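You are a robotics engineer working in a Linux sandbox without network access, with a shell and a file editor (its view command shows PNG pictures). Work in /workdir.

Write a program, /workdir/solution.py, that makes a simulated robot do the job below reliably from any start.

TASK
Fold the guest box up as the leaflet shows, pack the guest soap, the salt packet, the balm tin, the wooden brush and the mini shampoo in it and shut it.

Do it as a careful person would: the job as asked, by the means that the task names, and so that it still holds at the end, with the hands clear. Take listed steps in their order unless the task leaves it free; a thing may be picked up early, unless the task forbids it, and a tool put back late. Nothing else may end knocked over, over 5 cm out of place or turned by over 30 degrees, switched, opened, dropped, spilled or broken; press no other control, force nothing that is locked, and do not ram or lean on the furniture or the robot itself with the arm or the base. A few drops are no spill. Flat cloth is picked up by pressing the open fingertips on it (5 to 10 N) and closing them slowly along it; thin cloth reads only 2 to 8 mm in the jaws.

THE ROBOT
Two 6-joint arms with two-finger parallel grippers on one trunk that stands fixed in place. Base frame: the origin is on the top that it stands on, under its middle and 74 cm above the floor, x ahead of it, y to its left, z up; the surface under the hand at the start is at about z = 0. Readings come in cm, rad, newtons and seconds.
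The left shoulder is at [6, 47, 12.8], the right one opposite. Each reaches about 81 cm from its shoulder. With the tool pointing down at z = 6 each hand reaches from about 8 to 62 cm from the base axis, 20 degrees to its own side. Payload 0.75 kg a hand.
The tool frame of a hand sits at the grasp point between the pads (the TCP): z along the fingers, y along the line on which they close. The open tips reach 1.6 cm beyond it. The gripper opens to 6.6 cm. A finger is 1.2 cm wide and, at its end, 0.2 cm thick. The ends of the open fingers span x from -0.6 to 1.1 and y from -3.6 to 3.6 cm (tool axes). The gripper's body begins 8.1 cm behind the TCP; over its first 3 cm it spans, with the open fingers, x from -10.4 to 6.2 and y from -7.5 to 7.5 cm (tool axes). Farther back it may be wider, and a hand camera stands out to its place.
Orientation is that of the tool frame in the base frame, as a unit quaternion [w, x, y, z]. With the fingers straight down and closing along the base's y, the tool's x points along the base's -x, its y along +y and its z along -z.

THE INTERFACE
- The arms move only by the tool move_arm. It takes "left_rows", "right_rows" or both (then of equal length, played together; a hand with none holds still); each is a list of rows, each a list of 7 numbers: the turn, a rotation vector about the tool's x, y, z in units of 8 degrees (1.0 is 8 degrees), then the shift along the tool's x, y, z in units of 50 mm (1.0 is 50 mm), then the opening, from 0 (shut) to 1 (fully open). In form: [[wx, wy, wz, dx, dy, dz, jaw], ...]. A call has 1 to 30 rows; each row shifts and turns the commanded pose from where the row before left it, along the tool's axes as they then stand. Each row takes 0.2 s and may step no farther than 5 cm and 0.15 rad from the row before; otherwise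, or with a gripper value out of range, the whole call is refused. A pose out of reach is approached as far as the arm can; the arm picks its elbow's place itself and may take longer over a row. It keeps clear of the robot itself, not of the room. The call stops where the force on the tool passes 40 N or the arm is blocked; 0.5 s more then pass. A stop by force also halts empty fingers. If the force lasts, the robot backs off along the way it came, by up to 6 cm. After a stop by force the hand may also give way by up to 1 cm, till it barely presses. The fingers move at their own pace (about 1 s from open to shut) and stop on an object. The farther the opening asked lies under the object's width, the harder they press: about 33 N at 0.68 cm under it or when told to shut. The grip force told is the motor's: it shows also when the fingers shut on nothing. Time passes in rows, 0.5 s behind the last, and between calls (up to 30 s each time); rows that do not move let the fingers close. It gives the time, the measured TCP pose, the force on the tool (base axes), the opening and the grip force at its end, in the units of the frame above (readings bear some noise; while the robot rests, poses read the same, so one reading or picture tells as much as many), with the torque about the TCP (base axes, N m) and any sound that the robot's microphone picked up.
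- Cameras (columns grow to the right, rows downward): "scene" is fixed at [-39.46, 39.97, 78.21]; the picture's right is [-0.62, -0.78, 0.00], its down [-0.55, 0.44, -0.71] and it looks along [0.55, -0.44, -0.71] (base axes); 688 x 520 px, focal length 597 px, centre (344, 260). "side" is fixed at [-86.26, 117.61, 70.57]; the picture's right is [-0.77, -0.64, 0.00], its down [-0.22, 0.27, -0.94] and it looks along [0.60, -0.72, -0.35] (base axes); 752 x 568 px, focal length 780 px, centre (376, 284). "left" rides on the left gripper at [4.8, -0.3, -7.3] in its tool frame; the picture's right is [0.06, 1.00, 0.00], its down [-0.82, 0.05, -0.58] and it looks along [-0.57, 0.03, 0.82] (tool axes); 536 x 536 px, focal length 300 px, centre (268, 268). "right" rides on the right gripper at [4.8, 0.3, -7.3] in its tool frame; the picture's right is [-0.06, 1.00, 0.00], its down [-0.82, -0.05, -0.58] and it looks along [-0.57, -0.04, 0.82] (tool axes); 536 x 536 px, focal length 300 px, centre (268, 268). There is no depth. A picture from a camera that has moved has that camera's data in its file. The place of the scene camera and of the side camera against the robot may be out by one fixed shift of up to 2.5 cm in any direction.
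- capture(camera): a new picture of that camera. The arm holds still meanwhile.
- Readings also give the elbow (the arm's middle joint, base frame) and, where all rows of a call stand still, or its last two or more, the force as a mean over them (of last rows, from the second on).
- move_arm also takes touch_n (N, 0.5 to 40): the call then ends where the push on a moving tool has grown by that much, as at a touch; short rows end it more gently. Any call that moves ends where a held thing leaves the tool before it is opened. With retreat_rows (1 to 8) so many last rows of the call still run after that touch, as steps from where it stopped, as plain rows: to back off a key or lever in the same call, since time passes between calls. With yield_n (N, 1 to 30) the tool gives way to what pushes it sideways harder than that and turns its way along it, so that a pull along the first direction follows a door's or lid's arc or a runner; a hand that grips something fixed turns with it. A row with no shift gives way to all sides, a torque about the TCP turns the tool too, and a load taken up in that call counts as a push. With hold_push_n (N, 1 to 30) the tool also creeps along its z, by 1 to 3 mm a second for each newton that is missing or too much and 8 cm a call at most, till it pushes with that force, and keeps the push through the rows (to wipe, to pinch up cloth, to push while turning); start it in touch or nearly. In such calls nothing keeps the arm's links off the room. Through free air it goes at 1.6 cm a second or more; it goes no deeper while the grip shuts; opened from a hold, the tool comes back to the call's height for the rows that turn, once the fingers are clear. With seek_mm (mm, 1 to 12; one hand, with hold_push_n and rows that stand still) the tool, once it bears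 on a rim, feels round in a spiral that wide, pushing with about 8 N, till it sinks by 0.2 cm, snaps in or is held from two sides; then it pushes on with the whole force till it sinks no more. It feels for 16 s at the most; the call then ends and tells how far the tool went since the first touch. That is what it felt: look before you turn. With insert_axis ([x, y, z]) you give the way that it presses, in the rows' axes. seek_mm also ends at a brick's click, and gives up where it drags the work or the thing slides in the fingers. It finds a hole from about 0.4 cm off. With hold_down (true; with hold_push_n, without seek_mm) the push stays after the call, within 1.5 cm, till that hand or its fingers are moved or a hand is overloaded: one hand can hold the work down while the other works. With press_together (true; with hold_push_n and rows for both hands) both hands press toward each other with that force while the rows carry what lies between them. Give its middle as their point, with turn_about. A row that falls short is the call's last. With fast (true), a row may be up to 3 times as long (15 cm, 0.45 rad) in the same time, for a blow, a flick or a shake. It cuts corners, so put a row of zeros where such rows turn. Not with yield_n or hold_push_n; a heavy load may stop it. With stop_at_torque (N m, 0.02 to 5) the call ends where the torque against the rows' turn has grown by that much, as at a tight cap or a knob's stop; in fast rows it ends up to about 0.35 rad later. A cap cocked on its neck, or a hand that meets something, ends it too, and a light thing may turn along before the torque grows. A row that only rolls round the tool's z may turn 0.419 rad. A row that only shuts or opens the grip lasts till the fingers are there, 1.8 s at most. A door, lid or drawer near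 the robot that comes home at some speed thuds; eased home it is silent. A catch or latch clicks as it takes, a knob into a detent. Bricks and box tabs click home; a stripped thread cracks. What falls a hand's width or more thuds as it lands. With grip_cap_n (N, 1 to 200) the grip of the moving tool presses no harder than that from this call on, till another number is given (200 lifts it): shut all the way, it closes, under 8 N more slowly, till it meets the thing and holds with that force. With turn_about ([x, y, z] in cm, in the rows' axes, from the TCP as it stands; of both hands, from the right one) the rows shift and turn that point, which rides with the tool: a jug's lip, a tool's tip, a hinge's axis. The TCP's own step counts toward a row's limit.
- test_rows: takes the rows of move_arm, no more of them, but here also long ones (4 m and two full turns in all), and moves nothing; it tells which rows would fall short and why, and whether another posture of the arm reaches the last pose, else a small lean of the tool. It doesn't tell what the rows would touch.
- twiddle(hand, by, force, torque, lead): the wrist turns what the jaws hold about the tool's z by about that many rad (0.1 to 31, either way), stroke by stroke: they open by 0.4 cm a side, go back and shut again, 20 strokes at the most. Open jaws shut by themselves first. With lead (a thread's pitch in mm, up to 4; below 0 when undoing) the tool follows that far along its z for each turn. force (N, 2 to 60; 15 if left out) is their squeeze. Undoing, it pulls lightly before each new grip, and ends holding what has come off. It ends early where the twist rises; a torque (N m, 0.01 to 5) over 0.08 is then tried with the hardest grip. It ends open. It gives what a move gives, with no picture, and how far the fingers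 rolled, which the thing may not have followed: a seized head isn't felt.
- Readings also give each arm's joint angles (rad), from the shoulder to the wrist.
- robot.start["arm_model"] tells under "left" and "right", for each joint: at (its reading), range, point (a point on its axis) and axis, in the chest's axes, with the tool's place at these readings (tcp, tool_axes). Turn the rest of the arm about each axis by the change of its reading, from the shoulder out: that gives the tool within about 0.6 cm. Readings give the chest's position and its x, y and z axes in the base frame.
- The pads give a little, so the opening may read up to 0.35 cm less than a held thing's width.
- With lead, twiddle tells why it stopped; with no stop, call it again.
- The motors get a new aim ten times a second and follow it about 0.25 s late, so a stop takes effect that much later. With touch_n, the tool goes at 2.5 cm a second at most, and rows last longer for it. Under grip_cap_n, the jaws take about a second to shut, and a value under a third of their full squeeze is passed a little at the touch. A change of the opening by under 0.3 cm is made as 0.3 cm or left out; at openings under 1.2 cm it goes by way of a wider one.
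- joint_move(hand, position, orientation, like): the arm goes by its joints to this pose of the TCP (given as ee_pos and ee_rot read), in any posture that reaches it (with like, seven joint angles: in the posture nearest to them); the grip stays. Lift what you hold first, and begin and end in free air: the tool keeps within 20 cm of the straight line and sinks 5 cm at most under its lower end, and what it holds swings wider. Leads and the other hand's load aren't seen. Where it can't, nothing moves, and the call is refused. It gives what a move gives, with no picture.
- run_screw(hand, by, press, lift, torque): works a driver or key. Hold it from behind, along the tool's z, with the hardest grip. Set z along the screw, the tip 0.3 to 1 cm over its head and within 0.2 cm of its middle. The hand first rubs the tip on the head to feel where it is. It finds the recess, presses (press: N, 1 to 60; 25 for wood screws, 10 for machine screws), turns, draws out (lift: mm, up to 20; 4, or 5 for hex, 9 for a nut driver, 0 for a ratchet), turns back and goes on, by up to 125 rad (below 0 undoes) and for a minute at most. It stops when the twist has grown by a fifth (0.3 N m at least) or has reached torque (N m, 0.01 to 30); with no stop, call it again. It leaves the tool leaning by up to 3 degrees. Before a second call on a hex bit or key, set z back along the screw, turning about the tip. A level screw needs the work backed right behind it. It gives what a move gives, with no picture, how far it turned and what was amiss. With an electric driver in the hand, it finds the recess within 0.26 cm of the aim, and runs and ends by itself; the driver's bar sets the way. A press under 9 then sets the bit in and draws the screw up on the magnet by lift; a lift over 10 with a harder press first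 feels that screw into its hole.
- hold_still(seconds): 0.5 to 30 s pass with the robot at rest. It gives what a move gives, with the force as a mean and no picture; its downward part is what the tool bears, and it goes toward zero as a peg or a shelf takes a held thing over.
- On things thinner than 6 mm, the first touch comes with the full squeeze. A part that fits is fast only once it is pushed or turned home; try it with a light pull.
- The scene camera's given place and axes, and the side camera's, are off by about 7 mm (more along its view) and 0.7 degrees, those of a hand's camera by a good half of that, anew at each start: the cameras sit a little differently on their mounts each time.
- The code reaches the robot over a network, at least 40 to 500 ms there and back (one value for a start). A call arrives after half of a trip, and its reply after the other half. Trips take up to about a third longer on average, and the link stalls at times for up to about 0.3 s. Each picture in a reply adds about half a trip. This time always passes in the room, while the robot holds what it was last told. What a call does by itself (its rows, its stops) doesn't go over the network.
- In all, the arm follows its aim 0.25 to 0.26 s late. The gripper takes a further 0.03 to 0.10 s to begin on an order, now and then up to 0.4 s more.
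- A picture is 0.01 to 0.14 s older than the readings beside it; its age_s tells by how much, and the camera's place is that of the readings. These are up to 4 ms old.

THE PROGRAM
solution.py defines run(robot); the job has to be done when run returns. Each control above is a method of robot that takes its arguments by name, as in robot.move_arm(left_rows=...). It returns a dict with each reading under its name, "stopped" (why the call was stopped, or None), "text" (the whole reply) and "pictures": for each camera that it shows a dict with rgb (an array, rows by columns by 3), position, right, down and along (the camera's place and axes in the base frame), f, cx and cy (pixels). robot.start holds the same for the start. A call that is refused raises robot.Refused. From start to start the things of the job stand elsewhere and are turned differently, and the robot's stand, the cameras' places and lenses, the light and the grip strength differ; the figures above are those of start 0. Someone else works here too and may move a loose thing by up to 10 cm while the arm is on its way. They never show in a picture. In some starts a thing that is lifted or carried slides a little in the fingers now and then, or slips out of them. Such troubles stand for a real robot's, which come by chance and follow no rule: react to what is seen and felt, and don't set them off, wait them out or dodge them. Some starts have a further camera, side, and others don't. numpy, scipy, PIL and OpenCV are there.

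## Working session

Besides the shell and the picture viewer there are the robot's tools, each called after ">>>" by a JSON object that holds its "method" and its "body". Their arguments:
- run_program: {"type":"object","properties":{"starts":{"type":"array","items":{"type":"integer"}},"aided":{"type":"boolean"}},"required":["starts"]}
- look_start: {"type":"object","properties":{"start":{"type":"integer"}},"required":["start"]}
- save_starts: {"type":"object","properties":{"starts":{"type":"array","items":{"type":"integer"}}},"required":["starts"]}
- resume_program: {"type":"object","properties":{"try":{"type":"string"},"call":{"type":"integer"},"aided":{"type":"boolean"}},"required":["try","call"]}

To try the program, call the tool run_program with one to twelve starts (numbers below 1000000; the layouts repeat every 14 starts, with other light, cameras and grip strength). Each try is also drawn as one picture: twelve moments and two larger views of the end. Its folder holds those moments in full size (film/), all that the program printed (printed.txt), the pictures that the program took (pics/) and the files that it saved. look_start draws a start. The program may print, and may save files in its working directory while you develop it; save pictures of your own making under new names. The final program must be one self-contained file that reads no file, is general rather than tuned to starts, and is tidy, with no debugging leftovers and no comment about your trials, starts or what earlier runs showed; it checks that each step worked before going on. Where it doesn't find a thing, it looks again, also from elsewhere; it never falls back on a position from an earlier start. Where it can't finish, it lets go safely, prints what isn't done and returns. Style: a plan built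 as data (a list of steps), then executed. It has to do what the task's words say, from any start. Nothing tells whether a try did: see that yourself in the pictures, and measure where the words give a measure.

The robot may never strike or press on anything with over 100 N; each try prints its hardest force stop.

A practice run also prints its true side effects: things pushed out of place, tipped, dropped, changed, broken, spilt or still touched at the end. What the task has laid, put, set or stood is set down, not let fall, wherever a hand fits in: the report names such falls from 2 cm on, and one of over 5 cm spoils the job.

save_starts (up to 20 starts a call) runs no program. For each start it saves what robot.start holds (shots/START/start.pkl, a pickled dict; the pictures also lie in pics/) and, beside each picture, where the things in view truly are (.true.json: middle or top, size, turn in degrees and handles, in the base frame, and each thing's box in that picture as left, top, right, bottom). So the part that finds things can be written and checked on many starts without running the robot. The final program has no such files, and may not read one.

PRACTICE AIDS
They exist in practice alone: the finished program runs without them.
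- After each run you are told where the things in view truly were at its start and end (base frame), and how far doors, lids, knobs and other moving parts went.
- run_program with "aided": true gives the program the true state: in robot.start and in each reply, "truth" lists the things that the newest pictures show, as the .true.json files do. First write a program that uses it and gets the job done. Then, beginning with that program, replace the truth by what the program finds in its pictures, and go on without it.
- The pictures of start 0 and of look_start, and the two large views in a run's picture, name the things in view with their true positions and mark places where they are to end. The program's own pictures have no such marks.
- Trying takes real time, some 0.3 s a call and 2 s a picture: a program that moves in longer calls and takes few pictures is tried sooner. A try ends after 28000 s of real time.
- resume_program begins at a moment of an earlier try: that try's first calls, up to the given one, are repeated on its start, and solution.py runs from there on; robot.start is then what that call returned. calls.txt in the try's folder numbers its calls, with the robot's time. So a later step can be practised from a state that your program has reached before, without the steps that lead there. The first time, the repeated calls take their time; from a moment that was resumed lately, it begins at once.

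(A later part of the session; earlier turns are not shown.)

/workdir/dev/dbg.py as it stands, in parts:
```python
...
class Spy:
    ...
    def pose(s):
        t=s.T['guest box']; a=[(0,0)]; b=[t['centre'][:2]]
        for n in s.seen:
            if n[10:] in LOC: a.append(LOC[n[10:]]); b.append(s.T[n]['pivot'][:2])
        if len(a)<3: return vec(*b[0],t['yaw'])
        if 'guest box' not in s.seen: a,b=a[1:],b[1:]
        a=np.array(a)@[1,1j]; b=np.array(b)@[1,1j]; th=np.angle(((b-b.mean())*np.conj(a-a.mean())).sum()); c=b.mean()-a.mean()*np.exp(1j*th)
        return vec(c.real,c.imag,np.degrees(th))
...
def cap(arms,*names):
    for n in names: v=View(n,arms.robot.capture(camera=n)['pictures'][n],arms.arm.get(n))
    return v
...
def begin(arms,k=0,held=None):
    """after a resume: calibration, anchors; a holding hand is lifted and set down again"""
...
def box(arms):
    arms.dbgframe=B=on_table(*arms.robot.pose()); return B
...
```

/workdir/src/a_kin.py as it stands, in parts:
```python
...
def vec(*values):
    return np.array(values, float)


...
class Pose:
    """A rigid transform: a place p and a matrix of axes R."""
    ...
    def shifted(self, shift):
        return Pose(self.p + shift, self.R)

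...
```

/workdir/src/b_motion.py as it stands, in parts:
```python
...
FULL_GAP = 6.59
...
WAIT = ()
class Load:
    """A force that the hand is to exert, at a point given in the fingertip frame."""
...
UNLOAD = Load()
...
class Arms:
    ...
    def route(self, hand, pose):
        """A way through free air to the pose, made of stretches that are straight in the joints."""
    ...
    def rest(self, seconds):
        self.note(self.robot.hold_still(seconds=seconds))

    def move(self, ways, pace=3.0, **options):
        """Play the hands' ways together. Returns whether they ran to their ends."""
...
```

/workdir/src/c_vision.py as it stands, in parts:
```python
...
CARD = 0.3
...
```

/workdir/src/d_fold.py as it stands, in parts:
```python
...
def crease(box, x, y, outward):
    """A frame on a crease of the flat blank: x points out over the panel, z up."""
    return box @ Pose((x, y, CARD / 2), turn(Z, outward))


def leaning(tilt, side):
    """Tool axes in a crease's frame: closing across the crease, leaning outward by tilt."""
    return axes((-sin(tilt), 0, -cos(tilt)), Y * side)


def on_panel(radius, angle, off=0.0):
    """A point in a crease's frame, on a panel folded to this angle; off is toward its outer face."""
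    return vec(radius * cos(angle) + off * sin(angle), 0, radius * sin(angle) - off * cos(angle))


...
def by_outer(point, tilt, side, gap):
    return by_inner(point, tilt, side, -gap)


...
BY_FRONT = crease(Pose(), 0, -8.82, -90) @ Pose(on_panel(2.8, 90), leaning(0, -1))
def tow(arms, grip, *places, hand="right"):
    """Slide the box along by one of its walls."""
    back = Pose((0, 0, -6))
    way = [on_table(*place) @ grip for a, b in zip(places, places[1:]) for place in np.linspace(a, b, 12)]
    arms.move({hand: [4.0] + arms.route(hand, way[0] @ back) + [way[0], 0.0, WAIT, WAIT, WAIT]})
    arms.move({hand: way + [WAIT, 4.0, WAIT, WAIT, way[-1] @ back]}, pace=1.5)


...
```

```bash
cd /workdir && cat src/d_fold.py
```

```text
# ---------------------------------------------------------------- folding

def crease(box, x, y, outward):
    """A frame on a crease of the flat blank: x points out over the panel, z up."""
    return box @ Pose((x, y, CARD / 2), turn(Z, outward))


def leaning(tilt, side):
    """Tool axes in a crease's frame: closing across the crease, leaning outward by tilt."""
    return axes((-sin(tilt), 0, -cos(tilt)), Y * side)


def on_panel(radius, angle, off=0.0):
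    """A point in a crease's frame, on a panel folded to this angle; off is toward its outer face."""
    return vec(radius * cos(angle) + off * sin(angle), 0, radius * sin(angle) - off * cos(angle))


def by_inner(point, tilt, side, gap):
    return Pose(point + vec(cos(tilt), 0, -sin(tilt)) * gap / 2, leaning(tilt, side))


def by_outer(point, tilt, side, gap):
    return by_inner(point, tilt, side, -gap)


def prise(arms, frame, width, side, hand="right", N=23, capn=12, P=5):
    """Start a flat panel's fold: one fingertip pins the card, the other lifts the panel by its edge."""
    arm = arms[hand]
    gap = width + 0.7
    def at(reach, tilt, z=-0.2):
        return frame @ by_outer(vec(width + reach, 0, z), tilt, side, gap)
    arms.move({hand: [gap] + arms.route(hand, at(0.7, 7, 9)) + [at(0.7, 7, 1), at(0.7, 7, -0.3), WAIT]})
    arms.move({hand: [at(0.4, 7, -0.3), at(0.1, 7, -0.3), at(-0.2, 7, -0.3), at(-0.2, 2.4, -0.4), WAIT]})
    gap, held = arm.gap, frame.inverse() @ arm.pose
    pin = held.p - X * gap / 2 + Z * 0.12
    inner = arm.pose.R.T @ frame.R @ (-X * gap / 2)
    push = frame.R @ vec(-P, 0, -N)
    arms.move({hand: [frame @ by_inner(pin, 2.4, side, gap), Load(push, inner / 2), width - 0.8, WAIT]}, grip_cap_n=capn)
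    gap = arm.gap
    pin[0] = (frame.inverse() @ arm.pose).p[0] - gap / 2
    way = [frame @ by_inner(pin - Z * 0.2 * sin(tilt), tilt, side, gap + tilt / 46 * 0.7) for tilt in range(-2, -47, -4)]
    arms.move({hand: [(way[0], Load(push, inner))] + way[1:]})
    lifted = arm.gap > width - 0.65
    arms.move({hand: [WAIT] * 10})
    clear = way[5]
    arms.move({hand: [(way[-1].shifted(Z * 0.5), FULL_GAP, UNLOAD), way[-2].shifted(Z * 0.8), clear.shifted(Z * 1.3), clear.shifted(Z * 3)]},
              grip_cap_n=200)
    return lifted


def fold_over(arms, frame, width, side, hand="right", upto=140, flat=False):
    """Take a started panel and turn it well over its crease, so that it springs back about upright."""
    radius = width - 1.9
    def pinch(angle, tilt):
        return frame @ Pose(on_panel(radius, angle), leaning(tilt, side))
    def tip(angle, tilt, gap):
        return frame @ by_outer(on_panel(radius, angle, CARD / 2), tilt, side, gap), gap
    fork = frame @ Pose(on_panel(radius + 0.3, 28, 0.45), leaning(25, side))
    arms.move({hand: [(fork.shifted(Z * 2.2), 3.6), WAIT, WAIT, fork]}, pace=1.0)
    arms.move({hand: [1.6, WAIT, (pinch(40, 25), 0.0), pinch(53, 25), pinch(65, 25), WAIT]})
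    if arms[hand].gap < 0.1:
        raise Failure("the fingers missed the panel")
    arms.move({hand: [pinch(angle, 90 - angle) for angle in range(70, upto + 1, 5)]})
    if not flat:
        arms.move({hand: [pinch(angle, 90 - angle) for angle in range(upto - 5, 79, -5)]
                   + [3.0, WAIT, WAIT, pinch(80, 10).shifted(Z * 5)]})
        return
    arms.move({hand: [tip(143, -46, 0.7), tip(146, -41, 1.3), tip(148, -35, 1.7), tip(150, -29, 2.1),
                      tip(151, -23, 2.5), tip(152, -17, 2.9), tip(153, -11, 3.3), tip(155, -5, 3.7), tip(158, 1, 3.7)]})
    arms.move({hand: [tip(163, 7, 3.7), tip(168, 10, 3.7), tip(173, 10, 3.7), tip(178, 10, 3.7), Load(-15 * Z)]})
    arms.move({hand: [UNLOAD] + [tip(angle, 10, 3.7) for angle in range(170, 119, -10)]})
    away = frame @ Pose(vec(-1.2, 0, 4), leaning(0, side))
    arms.move({hand: [(away, FULL_GAP), WAIT, away.shifted(Z * 4)]}, pace=1.0)


def hold(arms, hand, point, R=None, N=20):
    """Press the card on the table with the shut fingers, upright or leaning toward back."""
    arm = arms[hand]
    R = axes(-Z, SHOULDER[hand] - point) if R is None else R
    touch = Pose(point + Z * (0.23 + 0.5 * abs(R[2, 0]) + 0.2 * abs(R[2, 1])), R)
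    arms.move({hand: [0.0] + arms.route(hand, touch.shifted(Z * 9)) + [touch.shifted(Z), touch.shifted(-0.35 * Z), WAIT, WAIT]})
    arms.move({hand: [touch.shifted(Z * (arm.pose.p - touch.p)), Load(-N / 2 * Z), Load(-N * Z)]})


def unhold(arms, *hands):
    arms.move({hand: [Load(-4 * Z), UNLOAD, arms[hand].goal.shifted(Z * 9)] for hand in hands})


def slide(arms, hands, start, end, N=11):
    """Slide the blank under the pressing hands."""
    count = int(np.ceil(max(np.hypot(*(end - start)[:2]) + abs(end[2] - start[2]) * 0.55, 3)))
    ways = {}
    for hand in hands:
        first = arms[hand].goal
        spot = on_table(*start).inverse() @ first.p
        points = [on_table(*(start + (end - start) * s)) @ spot for s in np.linspace(0, 1, count + 1)]
        ways[hand] = [(Pose(b, first.R), Load(N * (0.35 * (b - a) / (np.linalg.norm(b - a) + 0.02) - Z))) for a, b in zip(points, points[1:])]
        ways[hand].append(Load(-N * Z))
    arms.move(ways)


def roll_ear(arms, box, sx, sy, upto=150, dwell=10, hand="right"):
    """Pinch an ear and turn it inward about its upright crease."""
    pinch = Pose((sx * 9.64, sy * 12.7, 3.5), axes(-Z, Y * sy))
    def at(angle):
        return box @ hinged(vec(sx * 9.64, sy * 8.83, 0), Z, sx * sy * angle) @ pinch
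    out = box.R @ X * sx
    first = Pose(at(0).p, at(8).R)
    arms.move({hand: [4.0] + arms.route(hand, first.shifted(out + 6 * Z)) + [first.shifted(out)]})
    arms.move({hand: [2.0, WAIT, (first.shifted(0.6 * out), 1.3), first.shifted(0.3 * out), (first, 0.0), WAIT, WAIT]})
    if arms[hand].gap < 0.1:
        raise Failure("the fingers missed the ear")
    arms.move({hand: [at(a) for a in range(12, upto + 1, 6)]})
    arms.rest(dwell)
    arms.move({hand: [at(a) for a in range(upto - 6, 83, -6)] + [2.0, WAIT, WAIT, at(84).shifted(Z * 6)]})


def raise_front(arms, box, side, hand="right"):
    """Take the started inner wall and pull the front wall up by it."""
    frame = crease(box, 0, -9.15, -90)
    def pinch(front, bend, tilt=None, radius=3.3, off=0.0):
        point = on_panel(5.31, front) + on_panel(0.67, front + bend / 2) + on_panel(radius, front + bend, off)
        return frame @ Pose(point, leaning(90 - front - bend if tilt is None else tilt, side))
    fork = pinch(0, 24, 30, 3.6, 0.45)
    arms.move({hand: [(fork.shifted(Z * 2.2), 3.6), WAIT, WAIT, fork]}, pace=1.0)
    arms.move({hand: [1.6, WAIT, (pinch(4, 34, 30), 0.0), pinch(14, 34, 30), pinch(28, 32), WAIT]})
    if arms[hand].gap < 0.1:
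        raise Failure("the fingers missed the panel")
    arms.move({hand: [pinch(front, 32 - (front - 30) / 6) for front in range(30, 91, 5)]})
    arms.rest(4)
    arms.move({hand: [pinch(front, 22) for front in range(85, 54, -5)] + [3.0, WAIT, WAIT, pinch(55, 22, radius=7)]})


def roll_over(arms, box, side, hand="right"):
    """Push the inner wall over the ears and down, then squeeze it against the front wall."""
    frame = crease(box, 0, -9.15, -90)
    def tip(x, z, tilt=25, gap=2.6):
        return frame @ by_inner(vec(x, 0, z), tilt, side, gap), gap
    arms.move({hand: [2.6, tip(7.5, 12), tip(7.5, 6)]})
    arms.move({hand: [tip(4, 6.5), tip(1, 7.1), tip(-0.6, 7.1), tip(-1.3, 6.8)]}, pace=1.5)
    arms.move({hand: [tip(-1.8, 6.2), tip(-2.1, 5.5, 25, 2.9), tip(-2.3, 4.8, 25, 3.2), tip(-2.5, 4.1, 20, 3.2)]}, pace=1.0)
    arms.move({hand: [tip(-2.7, 3.2, 10, 3.2), tip(-2.8, 2.2, 0, 3.2)]}, pace=1.0)
    arms.move({hand: [tip(-2.9, 0.9, 0, 3.2)]}, pace=1.0)
    arms.move({hand: [tip(-2.3, 1.1, 0, 2.5)]})
    arms.move({hand: [tip(-1.8, 1.2, 0, 2.0)]})
    arms.move({hand: [tip(-1.3, 1.3, 0, 1.4)]})
    arms.move({hand: [tip(-0.33, 1.3, 0, 0.0), WAIT, WAIT]})
    arms.move({hand: [tip(-0.33, 0.8, 0, 0.0), WAIT, WAIT]})
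    arms.move({hand: [2.0, WAIT, WAIT]})
    arms.move({hand: [5.0, WAIT, WAIT]})
    arms.move({hand: [arms[hand].goal.shifted(Z * 8)]})


BY_SIDE = crease(Pose(), 9.64, 3, 0) @ Pose(on_panel(3.3, 86), leaning(4, -1))
BY_FRONT = crease(Pose(), 0, -8.82, -90) @ Pose(on_panel(2.8, 90), leaning(0, -1))


def tow(arms, grip, *places, hand="right"):
    """Slide the box along by one of its walls."""
    back = Pose((0, 0, -6))
    way = [on_table(*place) @ grip for a, b in zip(places, places[1:]) for place in np.linspace(a, b, 12)]
    arms.move({hand: [4.0] + arms.route(hand, way[0] @ back) + [way[0], 0.0, WAIT, WAIT, WAIT]})
    arms.move({hand: way + [WAIT, 4.0, WAIT, WAIT, way[-1] @ back]}, pace=1.5)


def carry(arms, hand, thing, goal, width, tilt):
    """thing and goal: poses with x along the thing's length."""
    arm = arms[hand]
    grip = Pose((0, 0, 0.55), axes(-Z * cos(tilt) - X * sin(tilt), X))
    picks = [thing @ on_table(0, 0, a) @ Pose((0, 0, 0.55), axes(-Z * cos(t) - X * sin(t), X)) for t in (tilt, 0) for a in (0, 180)]
    pick = max(filter(arm.reaches, picks), key=lambda p: min(2, arms.clearance(hand, arm.model.joints(p))) - abs(arm.model.joints(p)[5]) // 1.6 / 10)
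    place = (goal @ grip).shifted(CARD * Z)
    arms.move({hand: [FULL_GAP] + arms.route(hand, pick.shifted(10 * Z)) + [pick.shifted(2 * Z), pick]})
    arms.move({hand: [0.0, WAIT, WAIT, pick.shifted(2 * Z), pick.shifted(10 * Z)]})
    arms.move({hand: arms.route(hand, place.shifted(10 * Z)) + [place.shifted(2 * Z), place.shifted(0.5 * Z), place.shifted(-0.2 * Z), WAIT]})
    arms.move({hand: [width + 0.7, WAIT, place.shifted(Z), place.shifted(10 * Z)]})


def fold_free(arms, frame, width, side, upto=146, dwell=6, hand="right", tilt=45):
    """Fold a panel that overhangs the table."""
    bite = 1.9
    def pinch(angle):
        return frame @ Pose(on_panel(width - bite, angle), leaning(90 - angle, side))
    def fork(angle, play=0.0):
        wedge = 90 - tilt - angle
        gap = (bite * sin(wedge) + CARD) / cos(wedge)
        point = on_panel(width, angle, CARD / 2) - bite * vec(sin(tilt), 0, cos(tilt))
        return frame @ by_outer(point, tilt, side, gap), gap + play
    first, gap = fork(0, 2.0)
    arms.move({hand: [gap] + arms.route(hand, frame @ Pose((width, 0, 9), leaning(10, side)))
               + [frame @ Pose((width, 0, 2), leaning(30, side)), first]})
    arms.move({hand: [fork(0, 1.0)] + [fork(angle) for angle in range(0, 91 - tilt, 9)] + [0.0, WAIT, WAIT]})
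    if arms[hand].gap < 0.1:
        raise Failure("the fingers missed the panel")
    arms.move({hand: [pinch(angle) for angle in np.linspace(90 - tilt, upto, 20)]})
    arms.rest(dwell)
    arms.move({hand: [pinch(angle) for angle in np.linspace(upto, 0.6 * upto, 12)] + [3.0, WAIT, WAIT, pinch(0.6 * upto).shifted(8 * Z)]})


def leaflet_shape(pose):
    """Spheres on the leaflet's two slopes; its pose has the origin on the front edge and x to the back."""
    section = np.vstack([np.linspace((0, 0, 0), (13.5, 0, 26.5), 11), np.linspace((14, 0, 24), (19.3, 0, 0), 7)])
    points = np.vstack([section + y * Y for y in np.linspace(-21, 21, 15)])
    return np.c_[pose @ points, np.full(len(points), 1.0)]
```

```bash
cd /workdir && cat src/c_vision.py dev/dbg.py dev/mk.sh dev/lg dev/closing.py tmp/exp.py
```

```text
# ---------------------------------------------------------------- pictures

CARD = 0.3
OUTLINE = np.array([
    (0, -20.25), (3.6, -20.25), (3.7, -20.56), (6.9, -20.56), (7.0, -20.25), (9.08, -20.25), (9.37, -15.13),
    (9.37, -14.46), (9.9, -14.83), (13.73, -14.83), (14.76, -12.8), (14.76, -8.83), (14.95, -8.83),
    (14.95, 8.83), (14.76, 8.83), (14.76, 12.8), (13.73, 14.83), (9.9, 14.83), (9.2, 14.99), (10.42, 15.36),
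    (11.81, 16.71), (12.86, 18.32), (13.68, 19.97), (13.68, 29.22), (9.24, 31.03), (9.24, 31.77),
    (8.68, 31.8), (7.53, 36.2), (0, 36.2)])


def outline_samples(spacing=0.5):
    """Points on the flat blank's rim and their outward normals."""
    points, normals = [], []
    for a, b in zip(OUTLINE, OUTLINE[1:]):
        length = np.linalg.norm(b - a)
        count = int(length / spacing) if length > 0.9 else 0
        for k in range(count):
            points.append([*(a + (b - a) * (k + 0.5) / count), CARD])
            normals.append([(b - a)[1] / length, (a - b)[0] / length, 0])
    mirror = vec(-1, 1, 1)
    return np.r_[points, points * mirror], np.r_[normals, normals * mirror]


RIM, RIM_NORMALS = outline_samples()


def sample(image, pixels):
    return map_coordinates(image, [pixels[..., 1] - 0.5, pixels[..., 0] - 0.5], order=1, mode="nearest")


class View:
    """A picture, with its camera's pose as far as that is known."""

    def __init__(self, name, picture, arm=None):
        self.name, self.rgb = name, np.asarray(picture["rgb"])
        self.f, self.centre = picture["f"], vec(picture["cx"], picture["cy"])
        given = np.column_stack([picture["right"], picture["down"], picture["along"]])
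        self.camera = Pose(picture["position"], Rotation.from_matrix(given).as_matrix())
        if arm is not None:
            self.q, self.gap = arm.q, arm.gap
            self.camera = arm.model.camera(arm.q)
        smooth = cv2.GaussianBlur(self.rgb, (0, 0), 0.7).astype(np.float32)
        red, blue = smooth[..., 0], smooth[..., 2]
        self.blueness = (blue - red) / (blue + red + 25)
        card = ((self.blueness > 0.22) & (blue > 55)).astype(np.uint8)
        self.card = cv2.morphologyEx(card, cv2.MORPH_CLOSE, np.ones((5, 5), np.uint8))
        self.ground = ((self.blueness < 0.08) & (smooth.max(2) > 95) & (self.card == 0)).astype(np.uint8)
        self.outside = (cv2.distanceTransform(self.ground, cv2.DIST_L2, 5)
                        - cv2.distanceTransform(self.card, cv2.DIST_L2, 5))

    def pixels(self, points, camera=None):
        local = (camera or self.camera).inverse() @ points
        return local[..., :2] / np.maximum(local[..., 2:], 0.5) * self.f + self.centre

    def shows(self, pixels, margin=3):
        size = vec(*self.rgb.shape[1::-1])
        return np.all((pixels > margin) & (pixels < size - margin), axis=-1)

    def card_edges(self, pixels, normals, span):
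        """Near each pixel, along its normal, the place where the card ends, and whether there is one."""
        steps = np.arange(-span, span + 0.1, 0.5)
        profile = sample(self.blueness, pixels[:, None] + normals[:, None] * steps[:, None])
        drop = profile[:, :-2] - profile[:, 2:]
        peak = drop.max(1)
        near = abs(np.arange(drop.shape[1]) - drop.argmax(1)[:, None]) < 4
        weight = np.clip(drop - peak[:, None] / 2, 0, None) * near
        edges = pixels + normals * (weight @ steps[1:-1] / (weight.sum(1) + 1e-9) + 0.8)[:, None]
        found = (self.shows(pixels, span) & (peak > 0.08) & (sample(self.blueness, edges - 3.5 * normals) > 0.22)
                 & (sample(self.ground.astype(np.float32), edges + 4 * normals) > 0.5))
        return edges, found


def rim_seen_from(camera):
    """The rim's points at the height at which this camera (in the blank's frame) sees the card end."""
    points = RIM.copy()
    points[((camera.p - RIM) * RIM_NORMALS).sum(1) > 0, 2] = 0.18
    return points


def match_blank(view, camera):
    """Fit the camera's pose in the flat blank's frame. Gives it with the rim points and their edges."""
    def moved(x):
        return Pose(camera.p + x[:3], from_rotvec(x[3:] / 30) @ camera.R)

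    x = np.zeros(6)
    for _ in range(3):
        points = RIM[view.shows(view.pixels(RIM, moved(x)), 8)]
        if len(points) < 30:
            return None
        x = least_squares(lambda x: np.r_[sample(view.outside, view.pixels(points, moved(x))), 1.5 * x],
                          x, loss="soft_l1", f_scale=3, max_nfev=30).x
    for span in (8, 4, 3):
        points = rim_seen_from(moved(x))
        pixels = view.pixels(points, moved(x))
        along = view.pixels(points + 0.05 * np.cross(RIM_NORMALS, Z), moved(x)) - pixels
        normals = np.c_[along[:, 1], -along[:, 0]] / (np.linalg.norm(along, axis=1)[:, None] + 1e-9)
        edges, found = view.card_edges(pixels, normals, span)
        if found.sum() < 50:
            return None
        points, edges, normals = points[found], edges[found], normals[found]
        fit = least_squares(lambda x: np.r_[((view.pixels(points, moved(x)) - edges) * normals).sum(1), 0.25 * x],
                            x, loss="soft_l1", f_scale=0.7)
        x = fit.x
    good = abs(fit.fun[:-6]) < 1.0
    return moved(x), points[good], edges[good], normals[good]


FINGER_CORNERS = np.array([(0.5, -3.34, 0), (0.5, 3.34, 0)])


def fingertip_pixels(views):
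    """Where the open fingers' near corners lie in a hand camera's pictures."""
    bright = np.max([view.rgb.max(2) for view in views], axis=0).astype(np.float32)
    bright = cv2.resize(cv2.GaussianBlur(bright, (0, 0), 0.6), None, fx=3, fy=3, interpolation=cv2.INTER_CUBIC)
    rows, columns = np.nonzero(cv2.morphologyEx((bright < 100).astype(np.uint8), cv2.MORPH_OPEN, np.ones((3, 3))))
    dark = (np.c_[columns, rows] + 0.5) / 3
    corners = []
    for side, expected in zip((1, -1), views[0].pixels(FINGER_CORNERS, MOUNT[views[0].name])):
        near = dark[np.linalg.norm(dark - expected, axis=1) < 85]
        if len(near) == 0:
            return None
        corners.append(near[np.argmax(near @ vec(0.55 * side, -0.83))] + vec(0.4 * side, -0.6))
    return np.array(corners)


def fit_calibration(sightings, placements, models):
    """Fit the arms' errors and the blank's placements to sightings (view, placement's index, match)."""
    hands = [hand for hand in HANDS if any(view.name == hand for view, _, _ in sightings)]
    tips = {hand: fingertip_pixels([view for view, _, _ in sightings if view.name == hand]) for hand in hands}
    count = 3 * len(placements)

    def unpack(x):
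        errors = x[count:].reshape(-1, 18) * ERROR_SPREAD
        return x[:count].reshape(-1, 3), {hand: Calibration(hand, e) for hand, e in zip(hands, errors)}

    def misfit(x):
        places, fitted = unpack(x)
        parts = [x[count:]]
        for view, index, (_, points, edges, normals) in sightings:
            camera = on_table(*places[index]).inverse() @ fitted[view.name].camera(view.q)
            parts.append(((view.pixels(points, camera) - edges) * normals).sum(1) / 2)
        for hand in hands:
            if tips[hand] is not None:
                view = next(view for view, _, _ in sightings if view.name == hand)
                parts.append((view.pixels(FINGER_CORNERS, fitted[hand].mount) - tips[hand]).ravel())
        return np.concatenate(parts)

    start = np.concatenate([np.ravel(placements)] + [models[hand].values / ERROR_SPREAD for hand in hands])
    fit = least_squares(misfit, start, loss="soft_l1", f_scale=2, max_nfev=25)
    return (*unpack(fit.x), 2 * np.std(fit.fun))


def looking(hand, place, target, top):
    """The fingertip pose at which the hand's camera looks from a place at a target, with a given top side."""
    along = unit(np.asarray(target, float) - place)
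    right = unit(np.cross(along, top))
    return Pose(place, np.column_stack([right, np.cross(along, right), along])) @ MOUNT[hand].inverse()


import pickle, builtins, os, traceback, time
from PIL import Image
np.set_printoptions(precision=2,suppress=True,linewidth=220)
_log=open('log.txt','w')
def log(*a): builtins.print(*a,file=_log,flush=True)
LOC={'back wall':(0,9.15),'front wall':(0,-9.15),'right side':(9.64,0),'left side':(-9.64,0)}
class Spy:
    """Wraps the robot: counts calls, keeps the truth, saves pictures."""
    def __init__(s,robot):
        s.r=robot; s.start=robot.start; s.Refused=robot.Refused; s.n=0; s.T={}; s.note(robot.start); s.rec=[]
    def note(s,r):
        s.seen=[t['name'] for t in r.get('truth') or []]
        for t in r.get('truth') or []: s.T[t['name']]=t
    def pose(s):
        t=s.T['guest box']; a=[(0,0)]; b=[t['centre'][:2]]
        for n in s.seen:
            if n[10:] in LOC: a.append(LOC[n[10:]]); b.append(s.T[n]['pivot'][:2])
        if len(a)<3: return vec(*b[0],t['yaw'])
        if 'guest box' not in s.seen: a,b=a[1:],b[1:]
        a=np.array(a)@[1,1j]; b=np.array(b)@[1,1j]; th=np.angle(((b-b.mean())*np.conj(a-a.mean())).sum()); c=b.mean()-a.mean()*np.exp(1j*th)
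        return vec(c.real,c.imag,np.degrees(th))
    def state(s):
        if not s.T: return ''
        t=s.T['guest box']
        return (f"| {t['centre'][0]} {t['centre'][1]} {t['yaw']:.0f} "+(f"tilt {t['tilt']} " if t['tilt'] else '') if 'guest box' in s.seen else '')+' '.join(''.join(w[0] for w in n.split()[2:]).upper()+f"={s.T[n]['now']:.0f}" for n in sorted(s.seen) if 'now' in s.T[n] and abs(s.T[n]["now"])>0.7)
    def __getattr__(s,name):
        def call(**kw):
            r=getattr(s.r,name)(**kw); s.n+=1; s.note(r)
            if name=='capture':
                c=kw['camera']; Image.fromarray(r['pictures'][c]['rgb']).save(f'c{s.n:03d}_{c}.png'); log(f'#{s.n} cap',c,s.state())
            else:
                extra=[l for l in r['text'].split('\n') if not l.startswith(('time','left_','right_','chest','left joints','right joints','stops so far'))]
                if extra: log('   !!',[e[:170] for e in extra])
            return r
        return call
_move=Arms.move
def _logged(s,ways,*a,**k):
    ok=_move(s,ways,*a,**k)
    F=getattr(s,'dbgframe',Pose()).inverse()
    for i,h in enumerate(ways if not getattr(s,'quiet',0) or not ok else []):
        A=s[h]
        f=lambda v,n:' '.join(f'{x:.{n}f}' for x in v)
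        log(f"#{s.robot.n} {s.reply['time']:.0f}s {h[0]} at",f(F@A.pose.p,getattr(s,'dig',1)),'err',f(F.R@(A.pose.p-A.goal.p),1),'F',f(F.R@A.force,0),*(['M',f(F.R@vec(*s.reply[h+'_moment']),2)] if getattr(s,'dbgM',0) else []),'gap',A.gap,round(s.reply[h+'_grasp_force']),s.robot.state() if i==0 else '')
    for h in ways: A=s[h]; s.robot.rec.append((h,A.q,A.wanted,A.sent,A.force,vec(*s.reply[h+'_moment'])))
    if not ok and getattr(s,'strict',True) and 'touch_n' not in k: raise Failure('stopped')
    return ok
Arms.move=_logged
PARK=vec(0.9,-0.55,1.55,0,1.9,0)
def park(arms,*hands):
    arms.move({h:arms.route(h, arms[h].model.pose(PARK*[1 if h=='right' else -1,1,1,1,1,1])) for h in hands})
def cap(arms,*names):
    for n in names: v=View(n,arms.robot.capture(camera=n)['pictures'][n],arms.arm.get(n))
    return v
VIEWS={'right':[((14,-22,24),(0,0),100),((18,-14,23),(0,4),-20),((12,-5,25),(0,12),-150),((20,-25,24),(2,-2),-90),((16,0,24),(2,14),150)],
       'left':[((14,16,25),(0,22),-100),((20,8,24),(0,18),20),((13,0,25),(0,10),150),((17,-8,23),(0,2),80),((15,-6,24),(0,6),-140)]}
def calibrate(arms):
    place=arms.robot.pose(); S=[]
    park(arms,*HANDS)
    for h in ('right','left'):
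        for cam,tg,roll in VIEWS[h]:
            cam=vec(*cam); top=turn(Z,roll)@unit((SHOULDER[h]-cam)*[1,1,0])
            pose=looking(h,cam,on_table(*place)@vec(*tg,0),top)
            if not arms[h].reaches(pose): log('skip',h,cam,arms[h].model.joints(pose)); continue
            arms.move({h:arms.route(h, pose)+[WAIT]})
            v=cap(arms,h); m=match_blank(v,on_table(*place).inverse()@v.camera)
            if m: S.append((v,0,m)); log(len(m[1]))
        park(arms,h)
    t=time.time(); places,models,rms=fit_calibration(S,[place],{h:arms[h].model for h in HANDS})
    log('cal',time.time()-t,rms,places,place)
    G=on_table(*place)@on_table(*places[0]).inverse()
    for h in HANDS:
        b=G@models[h].base; v=models[h].values.copy(); v[9:12]=to_rotvec(b.R); v[6:9]=b@SHOULDER[h]-SHOULDER[h]
        arms[h].model=Calibration(h,v); log(h,v.round(4).tolist())
def run(robot):
    arms=Arms(Spy(robot))
    try: experiment(arms,arms.robot)
    except Failure as e: log('FAIL',e)
    except Exception: log(traceback.format_exc())
    pickle.dump(arms.robot.rec,open('rec.pkl','wb'))
CAL={0:([0.0163,0.0072,-0.0109,-0.0265,0.0502,0.0252,0.864,0.3892,-0.0905,-0.0028,-0.0034,-0.0107,-0.2892,-0.1414,0.6692,0.0012,0.0042,0.0009],[-0.0192,-0.0052,0.0067,0.0898,-0.0068,0.0429,-0.2493,-0.2735,-0.0438,0.0035,0.0002,-0.015,-0.2419,0.1323,-0.1284,-0.0044,-0.0047,0.0008]),
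 7:([-0.0258,0.0102,-0.0157,0.0982,0.0388,0.0124,0.1788,-0.5487,-0.2161,0.0031,-0.0016,-0.0034,0.5872,0.2759,-0.8003,0.0011,0.0023,-0.0013],[0.0101,-0.002,0.0116,-0.0347,0.0234,-0.0309,0.6287,0.1089,0.0235,0.0006,-0.0025,0.0007,-0.9168,-0.1632,0.4547,-0.007,-0.0015,0.0])}
def usecal(arms,k):
    for h,v in zip(HANDS,CAL[k]): arms[h].model=Calibration(h,np.array(v))
def jmove(arms,h,pose):
    A=arms[h]; q=A.model.joints(pose); t=forward(h,q)@Pose(-TIP); x,y,z,w=Rotation.from_matrix(t.R).as_quat()
    arms.reply=arms.robot.joint_move(hand=h,position=[float(v) for v in t.p],orientation=[float(v) for v in (w,x,y,z)])
    for a in arms.arm.values(): a.read(arms.reply)
    A.sent=A.wanted=q; A.lead=np.zeros(6)
    log(f"#{arms.robot.n} t={arms.reply['time']} jmove",h,np.degrees(A.q-q).round(2))
def by_finger(p,R,side,gap=FULL_GAP):
    """pose with the finger lying toward `side` at p"""
    return Pose(p-R[:,1]*np.sign(R[:,1]@side)*gap/2,R)


def begin(arms,k=0,held=None):
    """after a resume: calibration, anchors; a holding hand is lifted and set down again"""
    usecal(arms,k); leaf(arms,k)
    for h in HANDS:
        A=arms[h]
        if A.pose.p[2]<1:
            A.wanted=A.sent=A.model.joints(A.pose.shifted(Z*3)); arms.anchor(h)
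            if held: hold(arms,h,A.goal.p*[1,1,0],A.goal.R,held)
        else: arms.anchor(h)
    cap(arms,'scene')
def box(arms):
    arms.dbgframe=B=on_table(*arms.robot.pose()); return B
LEAF={0:(38.9,-0.6,-77),7:(46.2,-1.3,-82)}
def leaf(arms,k):
    x,y,a=LEAF[k]; arms.obstacles['leaflet']=leaflet_shape(on_table(x,y,a+90)@Pose(-9.65*X))
#!/bin/bash
cd /workdir; cat src/*.py dev/dbg.py - > solution.py; python3 -m py_compile solution.py
#!/bin/bash
cd /workdir; d=$(ls -d runs/*/ | tail -${1:-1}); for x in $d; do echo $x; cut -c1-260 $x/log.txt | sed -E "s/ ((L|R)(B|F)?(E|S)|FW|IW|WT)=(8[6-9]|9[0-3])\b//g"; done
def closing(arms,spy):
    B=box(arms)
    g=B@Pose((3.5,-8.82,2.8),axes(-Z*cos(40)-X*sin(40),X))
    arms.move({'left':[4.0]+arms.route('left',g.shifted(7*Z))+[g,0.0,WAIT,WAIT]})
    h='right'; F=crease(B,-3,9.15,90); side=1
    def at(th,tilt=None,gap=6.5,d=2.2):
        tilt=min(50,125-th) if tilt is None else tilt
        back=min(th*0.8 if th<50 else th-10,90)
        tip=on_panel(5.33,back)+on_panel(17.44,th,0.15)-on_panel(d,max(th,90-tilt))
        return F@by_outer(tip,tilt,side,gap),gap
    arms.move({h:[6.5]+arms.route(h,F@by_outer(vec(24,0,9),10,side,6.5))+[F@by_outer(vec(24,0,-1),30,side,6.5),at(0)]})
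    for a,b in ((0,40),(40,90),(90,130)):
        arms.move({h:[at(th) for th in range(a+5,b+1,5)]})
    cap(arms,'scene')
    arms.move({'left':[3.0,WAIT,WAIT,g@Pose(-12*Z)]})
    arms.move({h:[at(th) for th in range(135,161,5)]+[at(164,-44,5)]})
    arms.move({h:[at(165,-44,4.2),at(166,-44,3.8)]})
    arms.move({h:[at(166,-44,3.3),WAIT]})
    cap(arms,'scene')
    arms.move({h:[at(168,-42,3.3),at(170,-38,3.3)]})
    arms.move({h:[at(172,-20,3.3),at(174,0,3.3),at(176,5,3.3)]})
    arms.move({h:[at(178,5,3.3),at(180,5,3.3),at(181,5,3.3)]})
    arms.rest(5)
    arms.move({h:[arms[h].goal.shifted(Z)]})
    arms.move({h:[arms[h].goal.shifted(10*Z)]})
    cap(arms,'scene')
def closing(arms,spy):
    B=box(arms)
    g=B@Pose((3.5,-8.82,2.8),axes(-Z*cos(40)-X*sin(40),X))
    arms.move({'left':[4.0]+arms.route('left',g.shifted(7*Z))+[g,0.0,WAIT,WAIT]})
    h='right'; F=crease(B,-3,9.15,90); side=1
    def at(th,tilt=None,gap=6.5,d=2.2):
        tilt=min(50,125-th) if tilt is None else tilt
        back=min(th*0.8 if th<50 else th-10,90)
        tip=on_panel(5.33,back)+on_panel(17.44,th,0.15)-on_panel(d,max(th,90-tilt))
        return F@by_outer(tip,tilt,side,gap),gap
    arms.move({h:[6.5]+arms.route(h,F@by_outer(vec(24,0,9),10,side,6.5))+[F@by_outer(vec(24,0,-1),30,side,6.5),at(0)]})
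    for a,b in ((0,40),(40,90),(90,130)):
        arms.move({h:[at(th) for th in range(a+5,b+1,5)]})
    cap(arms,'scene')
    arms.move({'left':[3.0,WAIT,WAIT,g@Pose(-12*Z)]})
    arms.move({h:[at(th) for th in range(135,161,5)]+[at(164,-44,5)]})
    arms.move({h:[at(165,-44,4.2),at(166,-44,3.8)]})
    arms.move({h:[at(166,-44,3.3),WAIT]})
    cap(arms,'scene')
    arms.move({h:[at(168,-42,3.3),at(170,-38,3.3)]})
    arms.move({h:[at(172,-20,3.3),at(174,0,3.3),at(176,5,3.3)]})
    arms.move({h:[at(178,5,3.3),at(180,5,3.3),at(181,5,3.3)]})
    arms.rest(5)
    arms.move({h:[arms[h].goal.shifted(Z)]})
    arms.move({h:[arms[h].goal.shifted(10*Z)]})
    cap(arms,'scene')
def experiment(arms,spy):
    begin(arms,0); cap(arms,'side'); arms.quiet=1
    for h,n,w,g,tilt in (('right','guest soap',5,(-4.5,-3.1,180),0),('right','balm tin',5,(-6,3.2,180),0),
        ('left','wooden brush',3,(1.1,6.2,0),12),('left','salt packet',4.2,(4.5,-3.5,0),15),('left','mini shampoo',3.4,(4.2,1.6,0),15)):
        t=spy.T[n]
        if n=='wooden brush': park(arms,'right')
        carry(arms,h,on_table(*t['centre'][:2],t['yaw']),box(arms)@on_table(*g),w,tilt)
    park(arms,'left')
    cap(arms,'scene')
    fold_free(arms,crease(box(arms),-9.2,27,180),4.48,1)
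    cap(arms,'scene')
    fold_free(arms,crease(box(arms),-4,31.77,90),4.43,1)
    cap(arms,'scene')
    tow(arms,BY_FRONT,spy.pose(),vec(11,-23,90))
    cap(arms,'scene')
    fold_free(arms,crease(box(arms),9.2,27,0),4.48,-1)
    cap(arms,'scene'); arms.quiet=0
    closing(arms,spy)
```

View /workdir/start0/pics/000_scene.png

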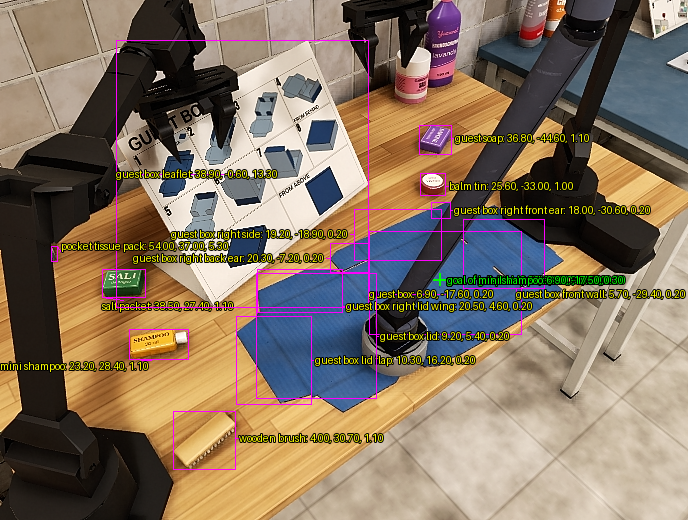

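```bash
cd /workdir && ls runs | tail -12; ls runs/067_start0; cut -c1-220 runs/067_start0/log.txt | tail -40; tail -30 runs/067_start0/calls.txt | cut -c1-150; ls tmp pics | head -60
```

```text
056_start0
057_start0
058_start0
059_start0
060_start0
061_start0
062_start0
063_start0
064_start0
065_start0
066_start0
067_start0
c003_scene.png
c004_side.png
c034_scene.png
c040_scene.png
c046_scene.png
c049_scene.png
c055_scene.png
c061_scene.png
calls.txt
film
film.png
log.txt
pics
printed.txt
rec.pkl
solution.py
#3 cap scene | 12.6 -15.0 89 FW=90 IW=89 LBE=89 LS=90 RBE=89 RS=90 WT=90
#4 cap side | 12.6 -15.0 89 FW=90 IW=89 LBE=89 LS=90 RBE=89 RS=90 WT=90
   !! ['stopped in row 7 (left hand): the held thing left the tool; the commanded pose is now the measured one']
#34 cap scene | 13.3 -15.1 88 FW=90 IW=89 LBE=89 LS=90 RBE=89 RS=89 WT=90
#40 cap scene | 13.1 -15.1 89 BW=1 LBE=89 LLW=86 LS=90 L=-2 RBE=89 RS=89
#46 cap scene | 13.1 -15.1 89 LBE=89 LLW=86 LS=90 LF=82 RBE=89 RS=89
#49 cap scene | 11.1 -22.8 89 FW=90 IW=91 LBE=89 LS=90 RBE=89 RS=89 WT=89
#55 cap scene | 11.3 -23.0 90 LBE=89 LLW=86 LS=90 LF=81 RBE=89 RLW=81 RS=89
#56 755s l at 3.7 -8.7 2.2 err 0.2 0.1 -0.6 F 2 1 5 gap 0.84 33 | 11.3 -23.0 90 FW=90 IW=92 LS=90 LF=81 RBE=89 RLW=81 RS=89 WT=89
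#57 761s r at -3.1 28.4 1.1 err -0.1 0.2 0.0 F -1 -3 1 gap 6.48 0 | 11.3 -23.1 90 FW=90 IW=92 LLW=86 LS=90 LF=81 RLW=81 RS=89 WT=89
#58 763s r at -3.2 23.5 15.2 err -0.2 0.1 0.0 F 1 4 -1 gap 6.48 1 | 11.3 -23.1 90 FW=90 IW=92 LLW=86 LS=90 L=13 LF=81 RLW=81 RS=89 WT=89
#59 766s r at -3.2 8.0 22.5 err -0.2 0.4 -0.0 F 2 2 1 gap 6.48 1 | 11.3 -23.1 90 FW=90 IW=92 LLW=86 LS=90 L=11 LF=81 RLW=81 RS=89 WT=89
#60 768s r at -3.1 -3.5 17.1 err -0.1 0.2 0.1 F -1 3 2 gap 6.5 1 | 11.3 -23.1 90 FW=90 IW=92 LLW=86 LS=90 L=38 LF=81 RLW=74 RS=89 WT=89
#61 cap scene | 11.3 -23.1 90 FW=90 IW=92 LLW=86 LS=90 L=39 LF=81 RLW=73 RS=89 WT=89
#62 772s l at 11.2 -8.7 11.7 err -0.1 0.1 -0.3 F -5 -2 -1 gap 3.04 0 | 11.6 -22.4 96 FW=90 IW=92 LLW=85 LS=90 L=37 LF=81 RLW=65 RS=89 WT=88
   !! ['stopped in row 5 (right hand): the force on the tool passed its limit at 60 N (the readings are from after the stop); the commanded pose is now the measured one']
#63 773s r at -2.3 -5.4 14.4 err 0.0 0.0 0.0 F 2 -1 4 gap 6.52 2 | 13.0 -21.8 97 FW=90 IW=102 LBE=105 LLW=86 LS=90 L=42 LF=81 RLW=59 RS=88 WT=77
FAIL stopped
223 656.7 s capture
224 663.7 s move_arm
225 666.6 s move_arm
226 671.3 s move_arm
227 677.9 s hold_still
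228 682.6 s move_arm
229 682.8 s capture
230 688.6 s move_arm
231 691.7 s move_arm
232 696.4 s move_arm
233 703.0 s hold_still
234 707.7 s move_arm
235 707.9 s capture
236 715.3 s move_arm
237 720.4 s move_arm
238 720.5 s capture
239 728.1 s move_arm
240 731.0 s move_arm
241 735.7 s move_arm
242 742.4 s hold_still
243 747.0 s move_arm
244 747.3 s capture
245 754.9 s move_arm
246 760.9 s move_arm
247 763.2 s move_arm
248 765.8 s move_arm
249 768.1 s move_arm
250 768.3 s capture
251 771.5 s move_arm
252 773.2 s move_arm
pics:

tmp:
a.png
b.png
cal.pkl
e.py
exp.py
m0.png
m1.png
m2.png
o.py
```

```bash
cd /workdir && cat dev/mont.py; python3 - <<'E'
import cv2
a=cv2.imread('runs/067_start0/c061_scene.png'); b=cv2.imread('runs/067_start0/c055_scene.png')
l=cv2.resize(b[40:310,110:380],None,fx=3.2,fy=3.2,interpolation=cv2.INTER_CUBIC)
cv2.imwrite('tmp/a.png',l)
cv2.imwrite('tmp/b.png',cv2.hconcat([b,a]))
E
```

```text
import sys,glob
from PIL import Image, ImageDraw
def mont(files,out,cols=3,scale=1.0):
    ims=[Image.open(f).convert('RGB') for f in files]
    ims=[im.resize((int(im.width*scale),int(im.height*scale)),Image.LANCZOS) for im in ims]
    w=max(i.width for i in ims);h=max(i.height for i in ims)
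    cols=min(cols,len(ims))
    W=Image.new('RGB',(w*cols,h*((len(ims)+cols-1)//cols)))
    d=ImageDraw.Draw(W)
    for j,im in enumerate(ims):
        W.paste(im,(w*(j%cols),h*(j//cols)))
        d.rectangle([w*(j%cols),h*(j//cols),w*(j%cols)+130,h*(j//cols)+12],fill='black')
        d.text((w*(j%cols)+2,h*(j//cols)),files[j].split('/')[-1],fill='yellow')
    W.save(out)
if __name__=='__main__':
    mont(sys.argv[4:],sys.argv[1],int(sys.argv[2]),float(sys.argv[3]))
```

View /workdir/tmp/a.png

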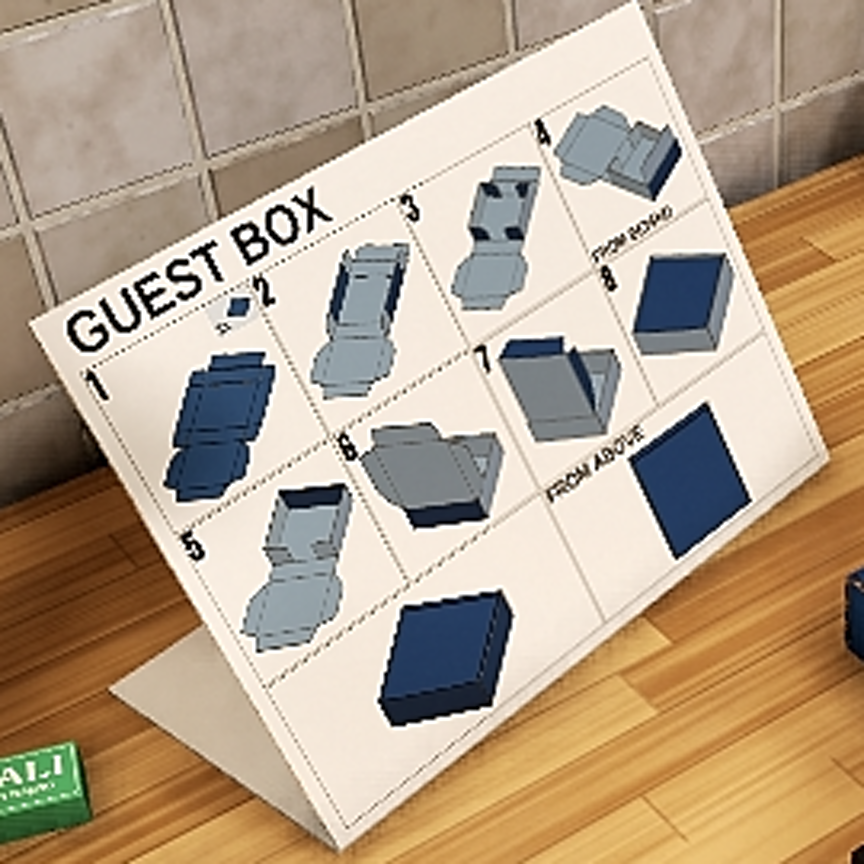

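View /workdir/tmp/b.png

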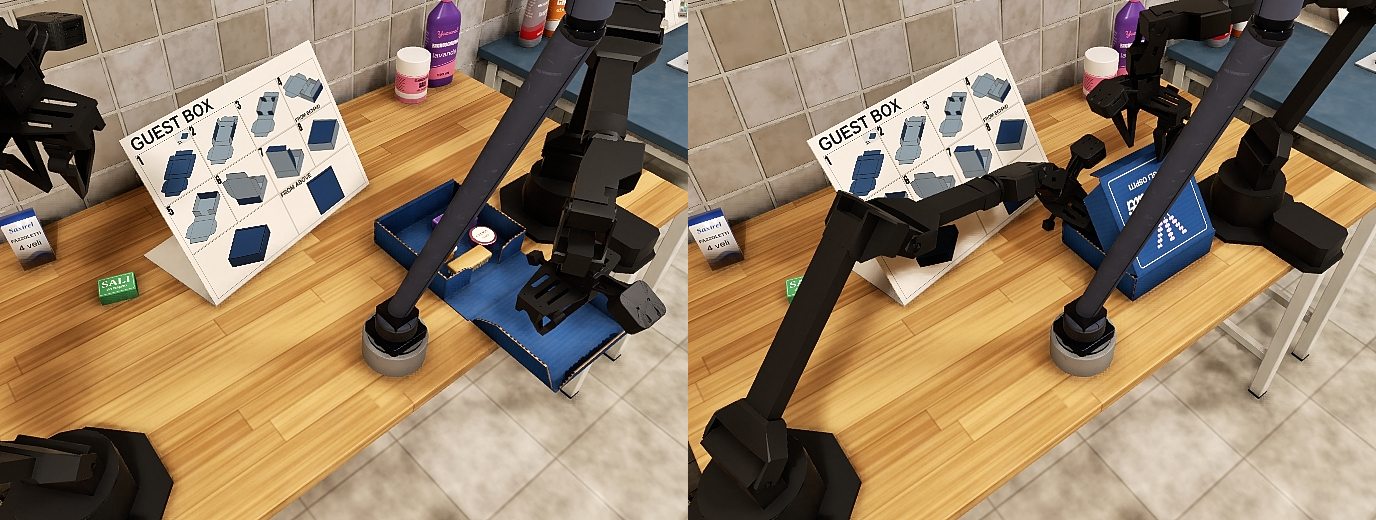

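```bash
cd /workdir && cat > dev/over.py <<'EOF'
def overfold(arms, frame, width, side, now, upto, hand='right', dwell=6):
    radius = width - 1.6
    def pinch(angle):
        return frame @ Pose(on_panel(radius, angle), leaning(90 - angle, side))
    def tip(angle, tilt, gap):
        return frame @ by_outer(on_panel(radius, angle, CARD / 2), tilt, side, gap), gap
    arms.move({hand: [3.5] + arms.route(hand, pinch(now).shifted(7 * Z)) + [pinch(now), 0.0, WAIT, WAIT]})
    arms.move({hand: [pinch(angle) for angle in np.linspace(now, 144, 12)]})
    arms.move({hand: [tip(147, -49, 0.7), tip(150, -41, 1.2), tip(152, -35, 1.6), tip(153, -29, 2.0),
                      tip(154, -23, 2.4), tip(155, -17, 2.8), tip(155, -11, 3.2), tip(156, -5, 3.6), tip(157, 1, 3.6)]})
    arms.move({hand: [tip(a, 6, 3.6) for a in np.linspace(157, upto, 5)] + [Load(-8 * Z)]})
    cap(arms,'scene')
    arms.rest(dwell)
    arms.move({hand: [UNLOAD] + [tip(angle, 10, 3.6) for angle in np.linspace(upto, 110, 8)]})
    away = frame @ Pose(vec(-1.2, 0, 4), leaning(0, side))
    arms.move({hand: [(away, FULL_GAP), WAIT, away.shifted(Z * 5)]}, pace=1.0)
EOF
cat dev/over.py - <<'EOF' | dev/mk.sh
def experiment(arms,spy):
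    begin(arms,0); arms.quiet=1
    tow(arms,BY_FRONT,spy.pose(),vec(16,-21,90))
    cap(arms,'scene'); arms.quiet=0
    overfold(arms,crease(box(arms),9.2,23,0),4.48,-1,81,158)
    cap(arms,'scene')
    overfold(arms,crease(box(arms),-9.2,23,180),4.48,1,86,158)
    cap(arms,'scene')
    overfold(arms,crease(box(arms),0,31.77,90),4.43,1,81,172)
    cap(arms,'scene')
EOF
```

```text
(no output)
```

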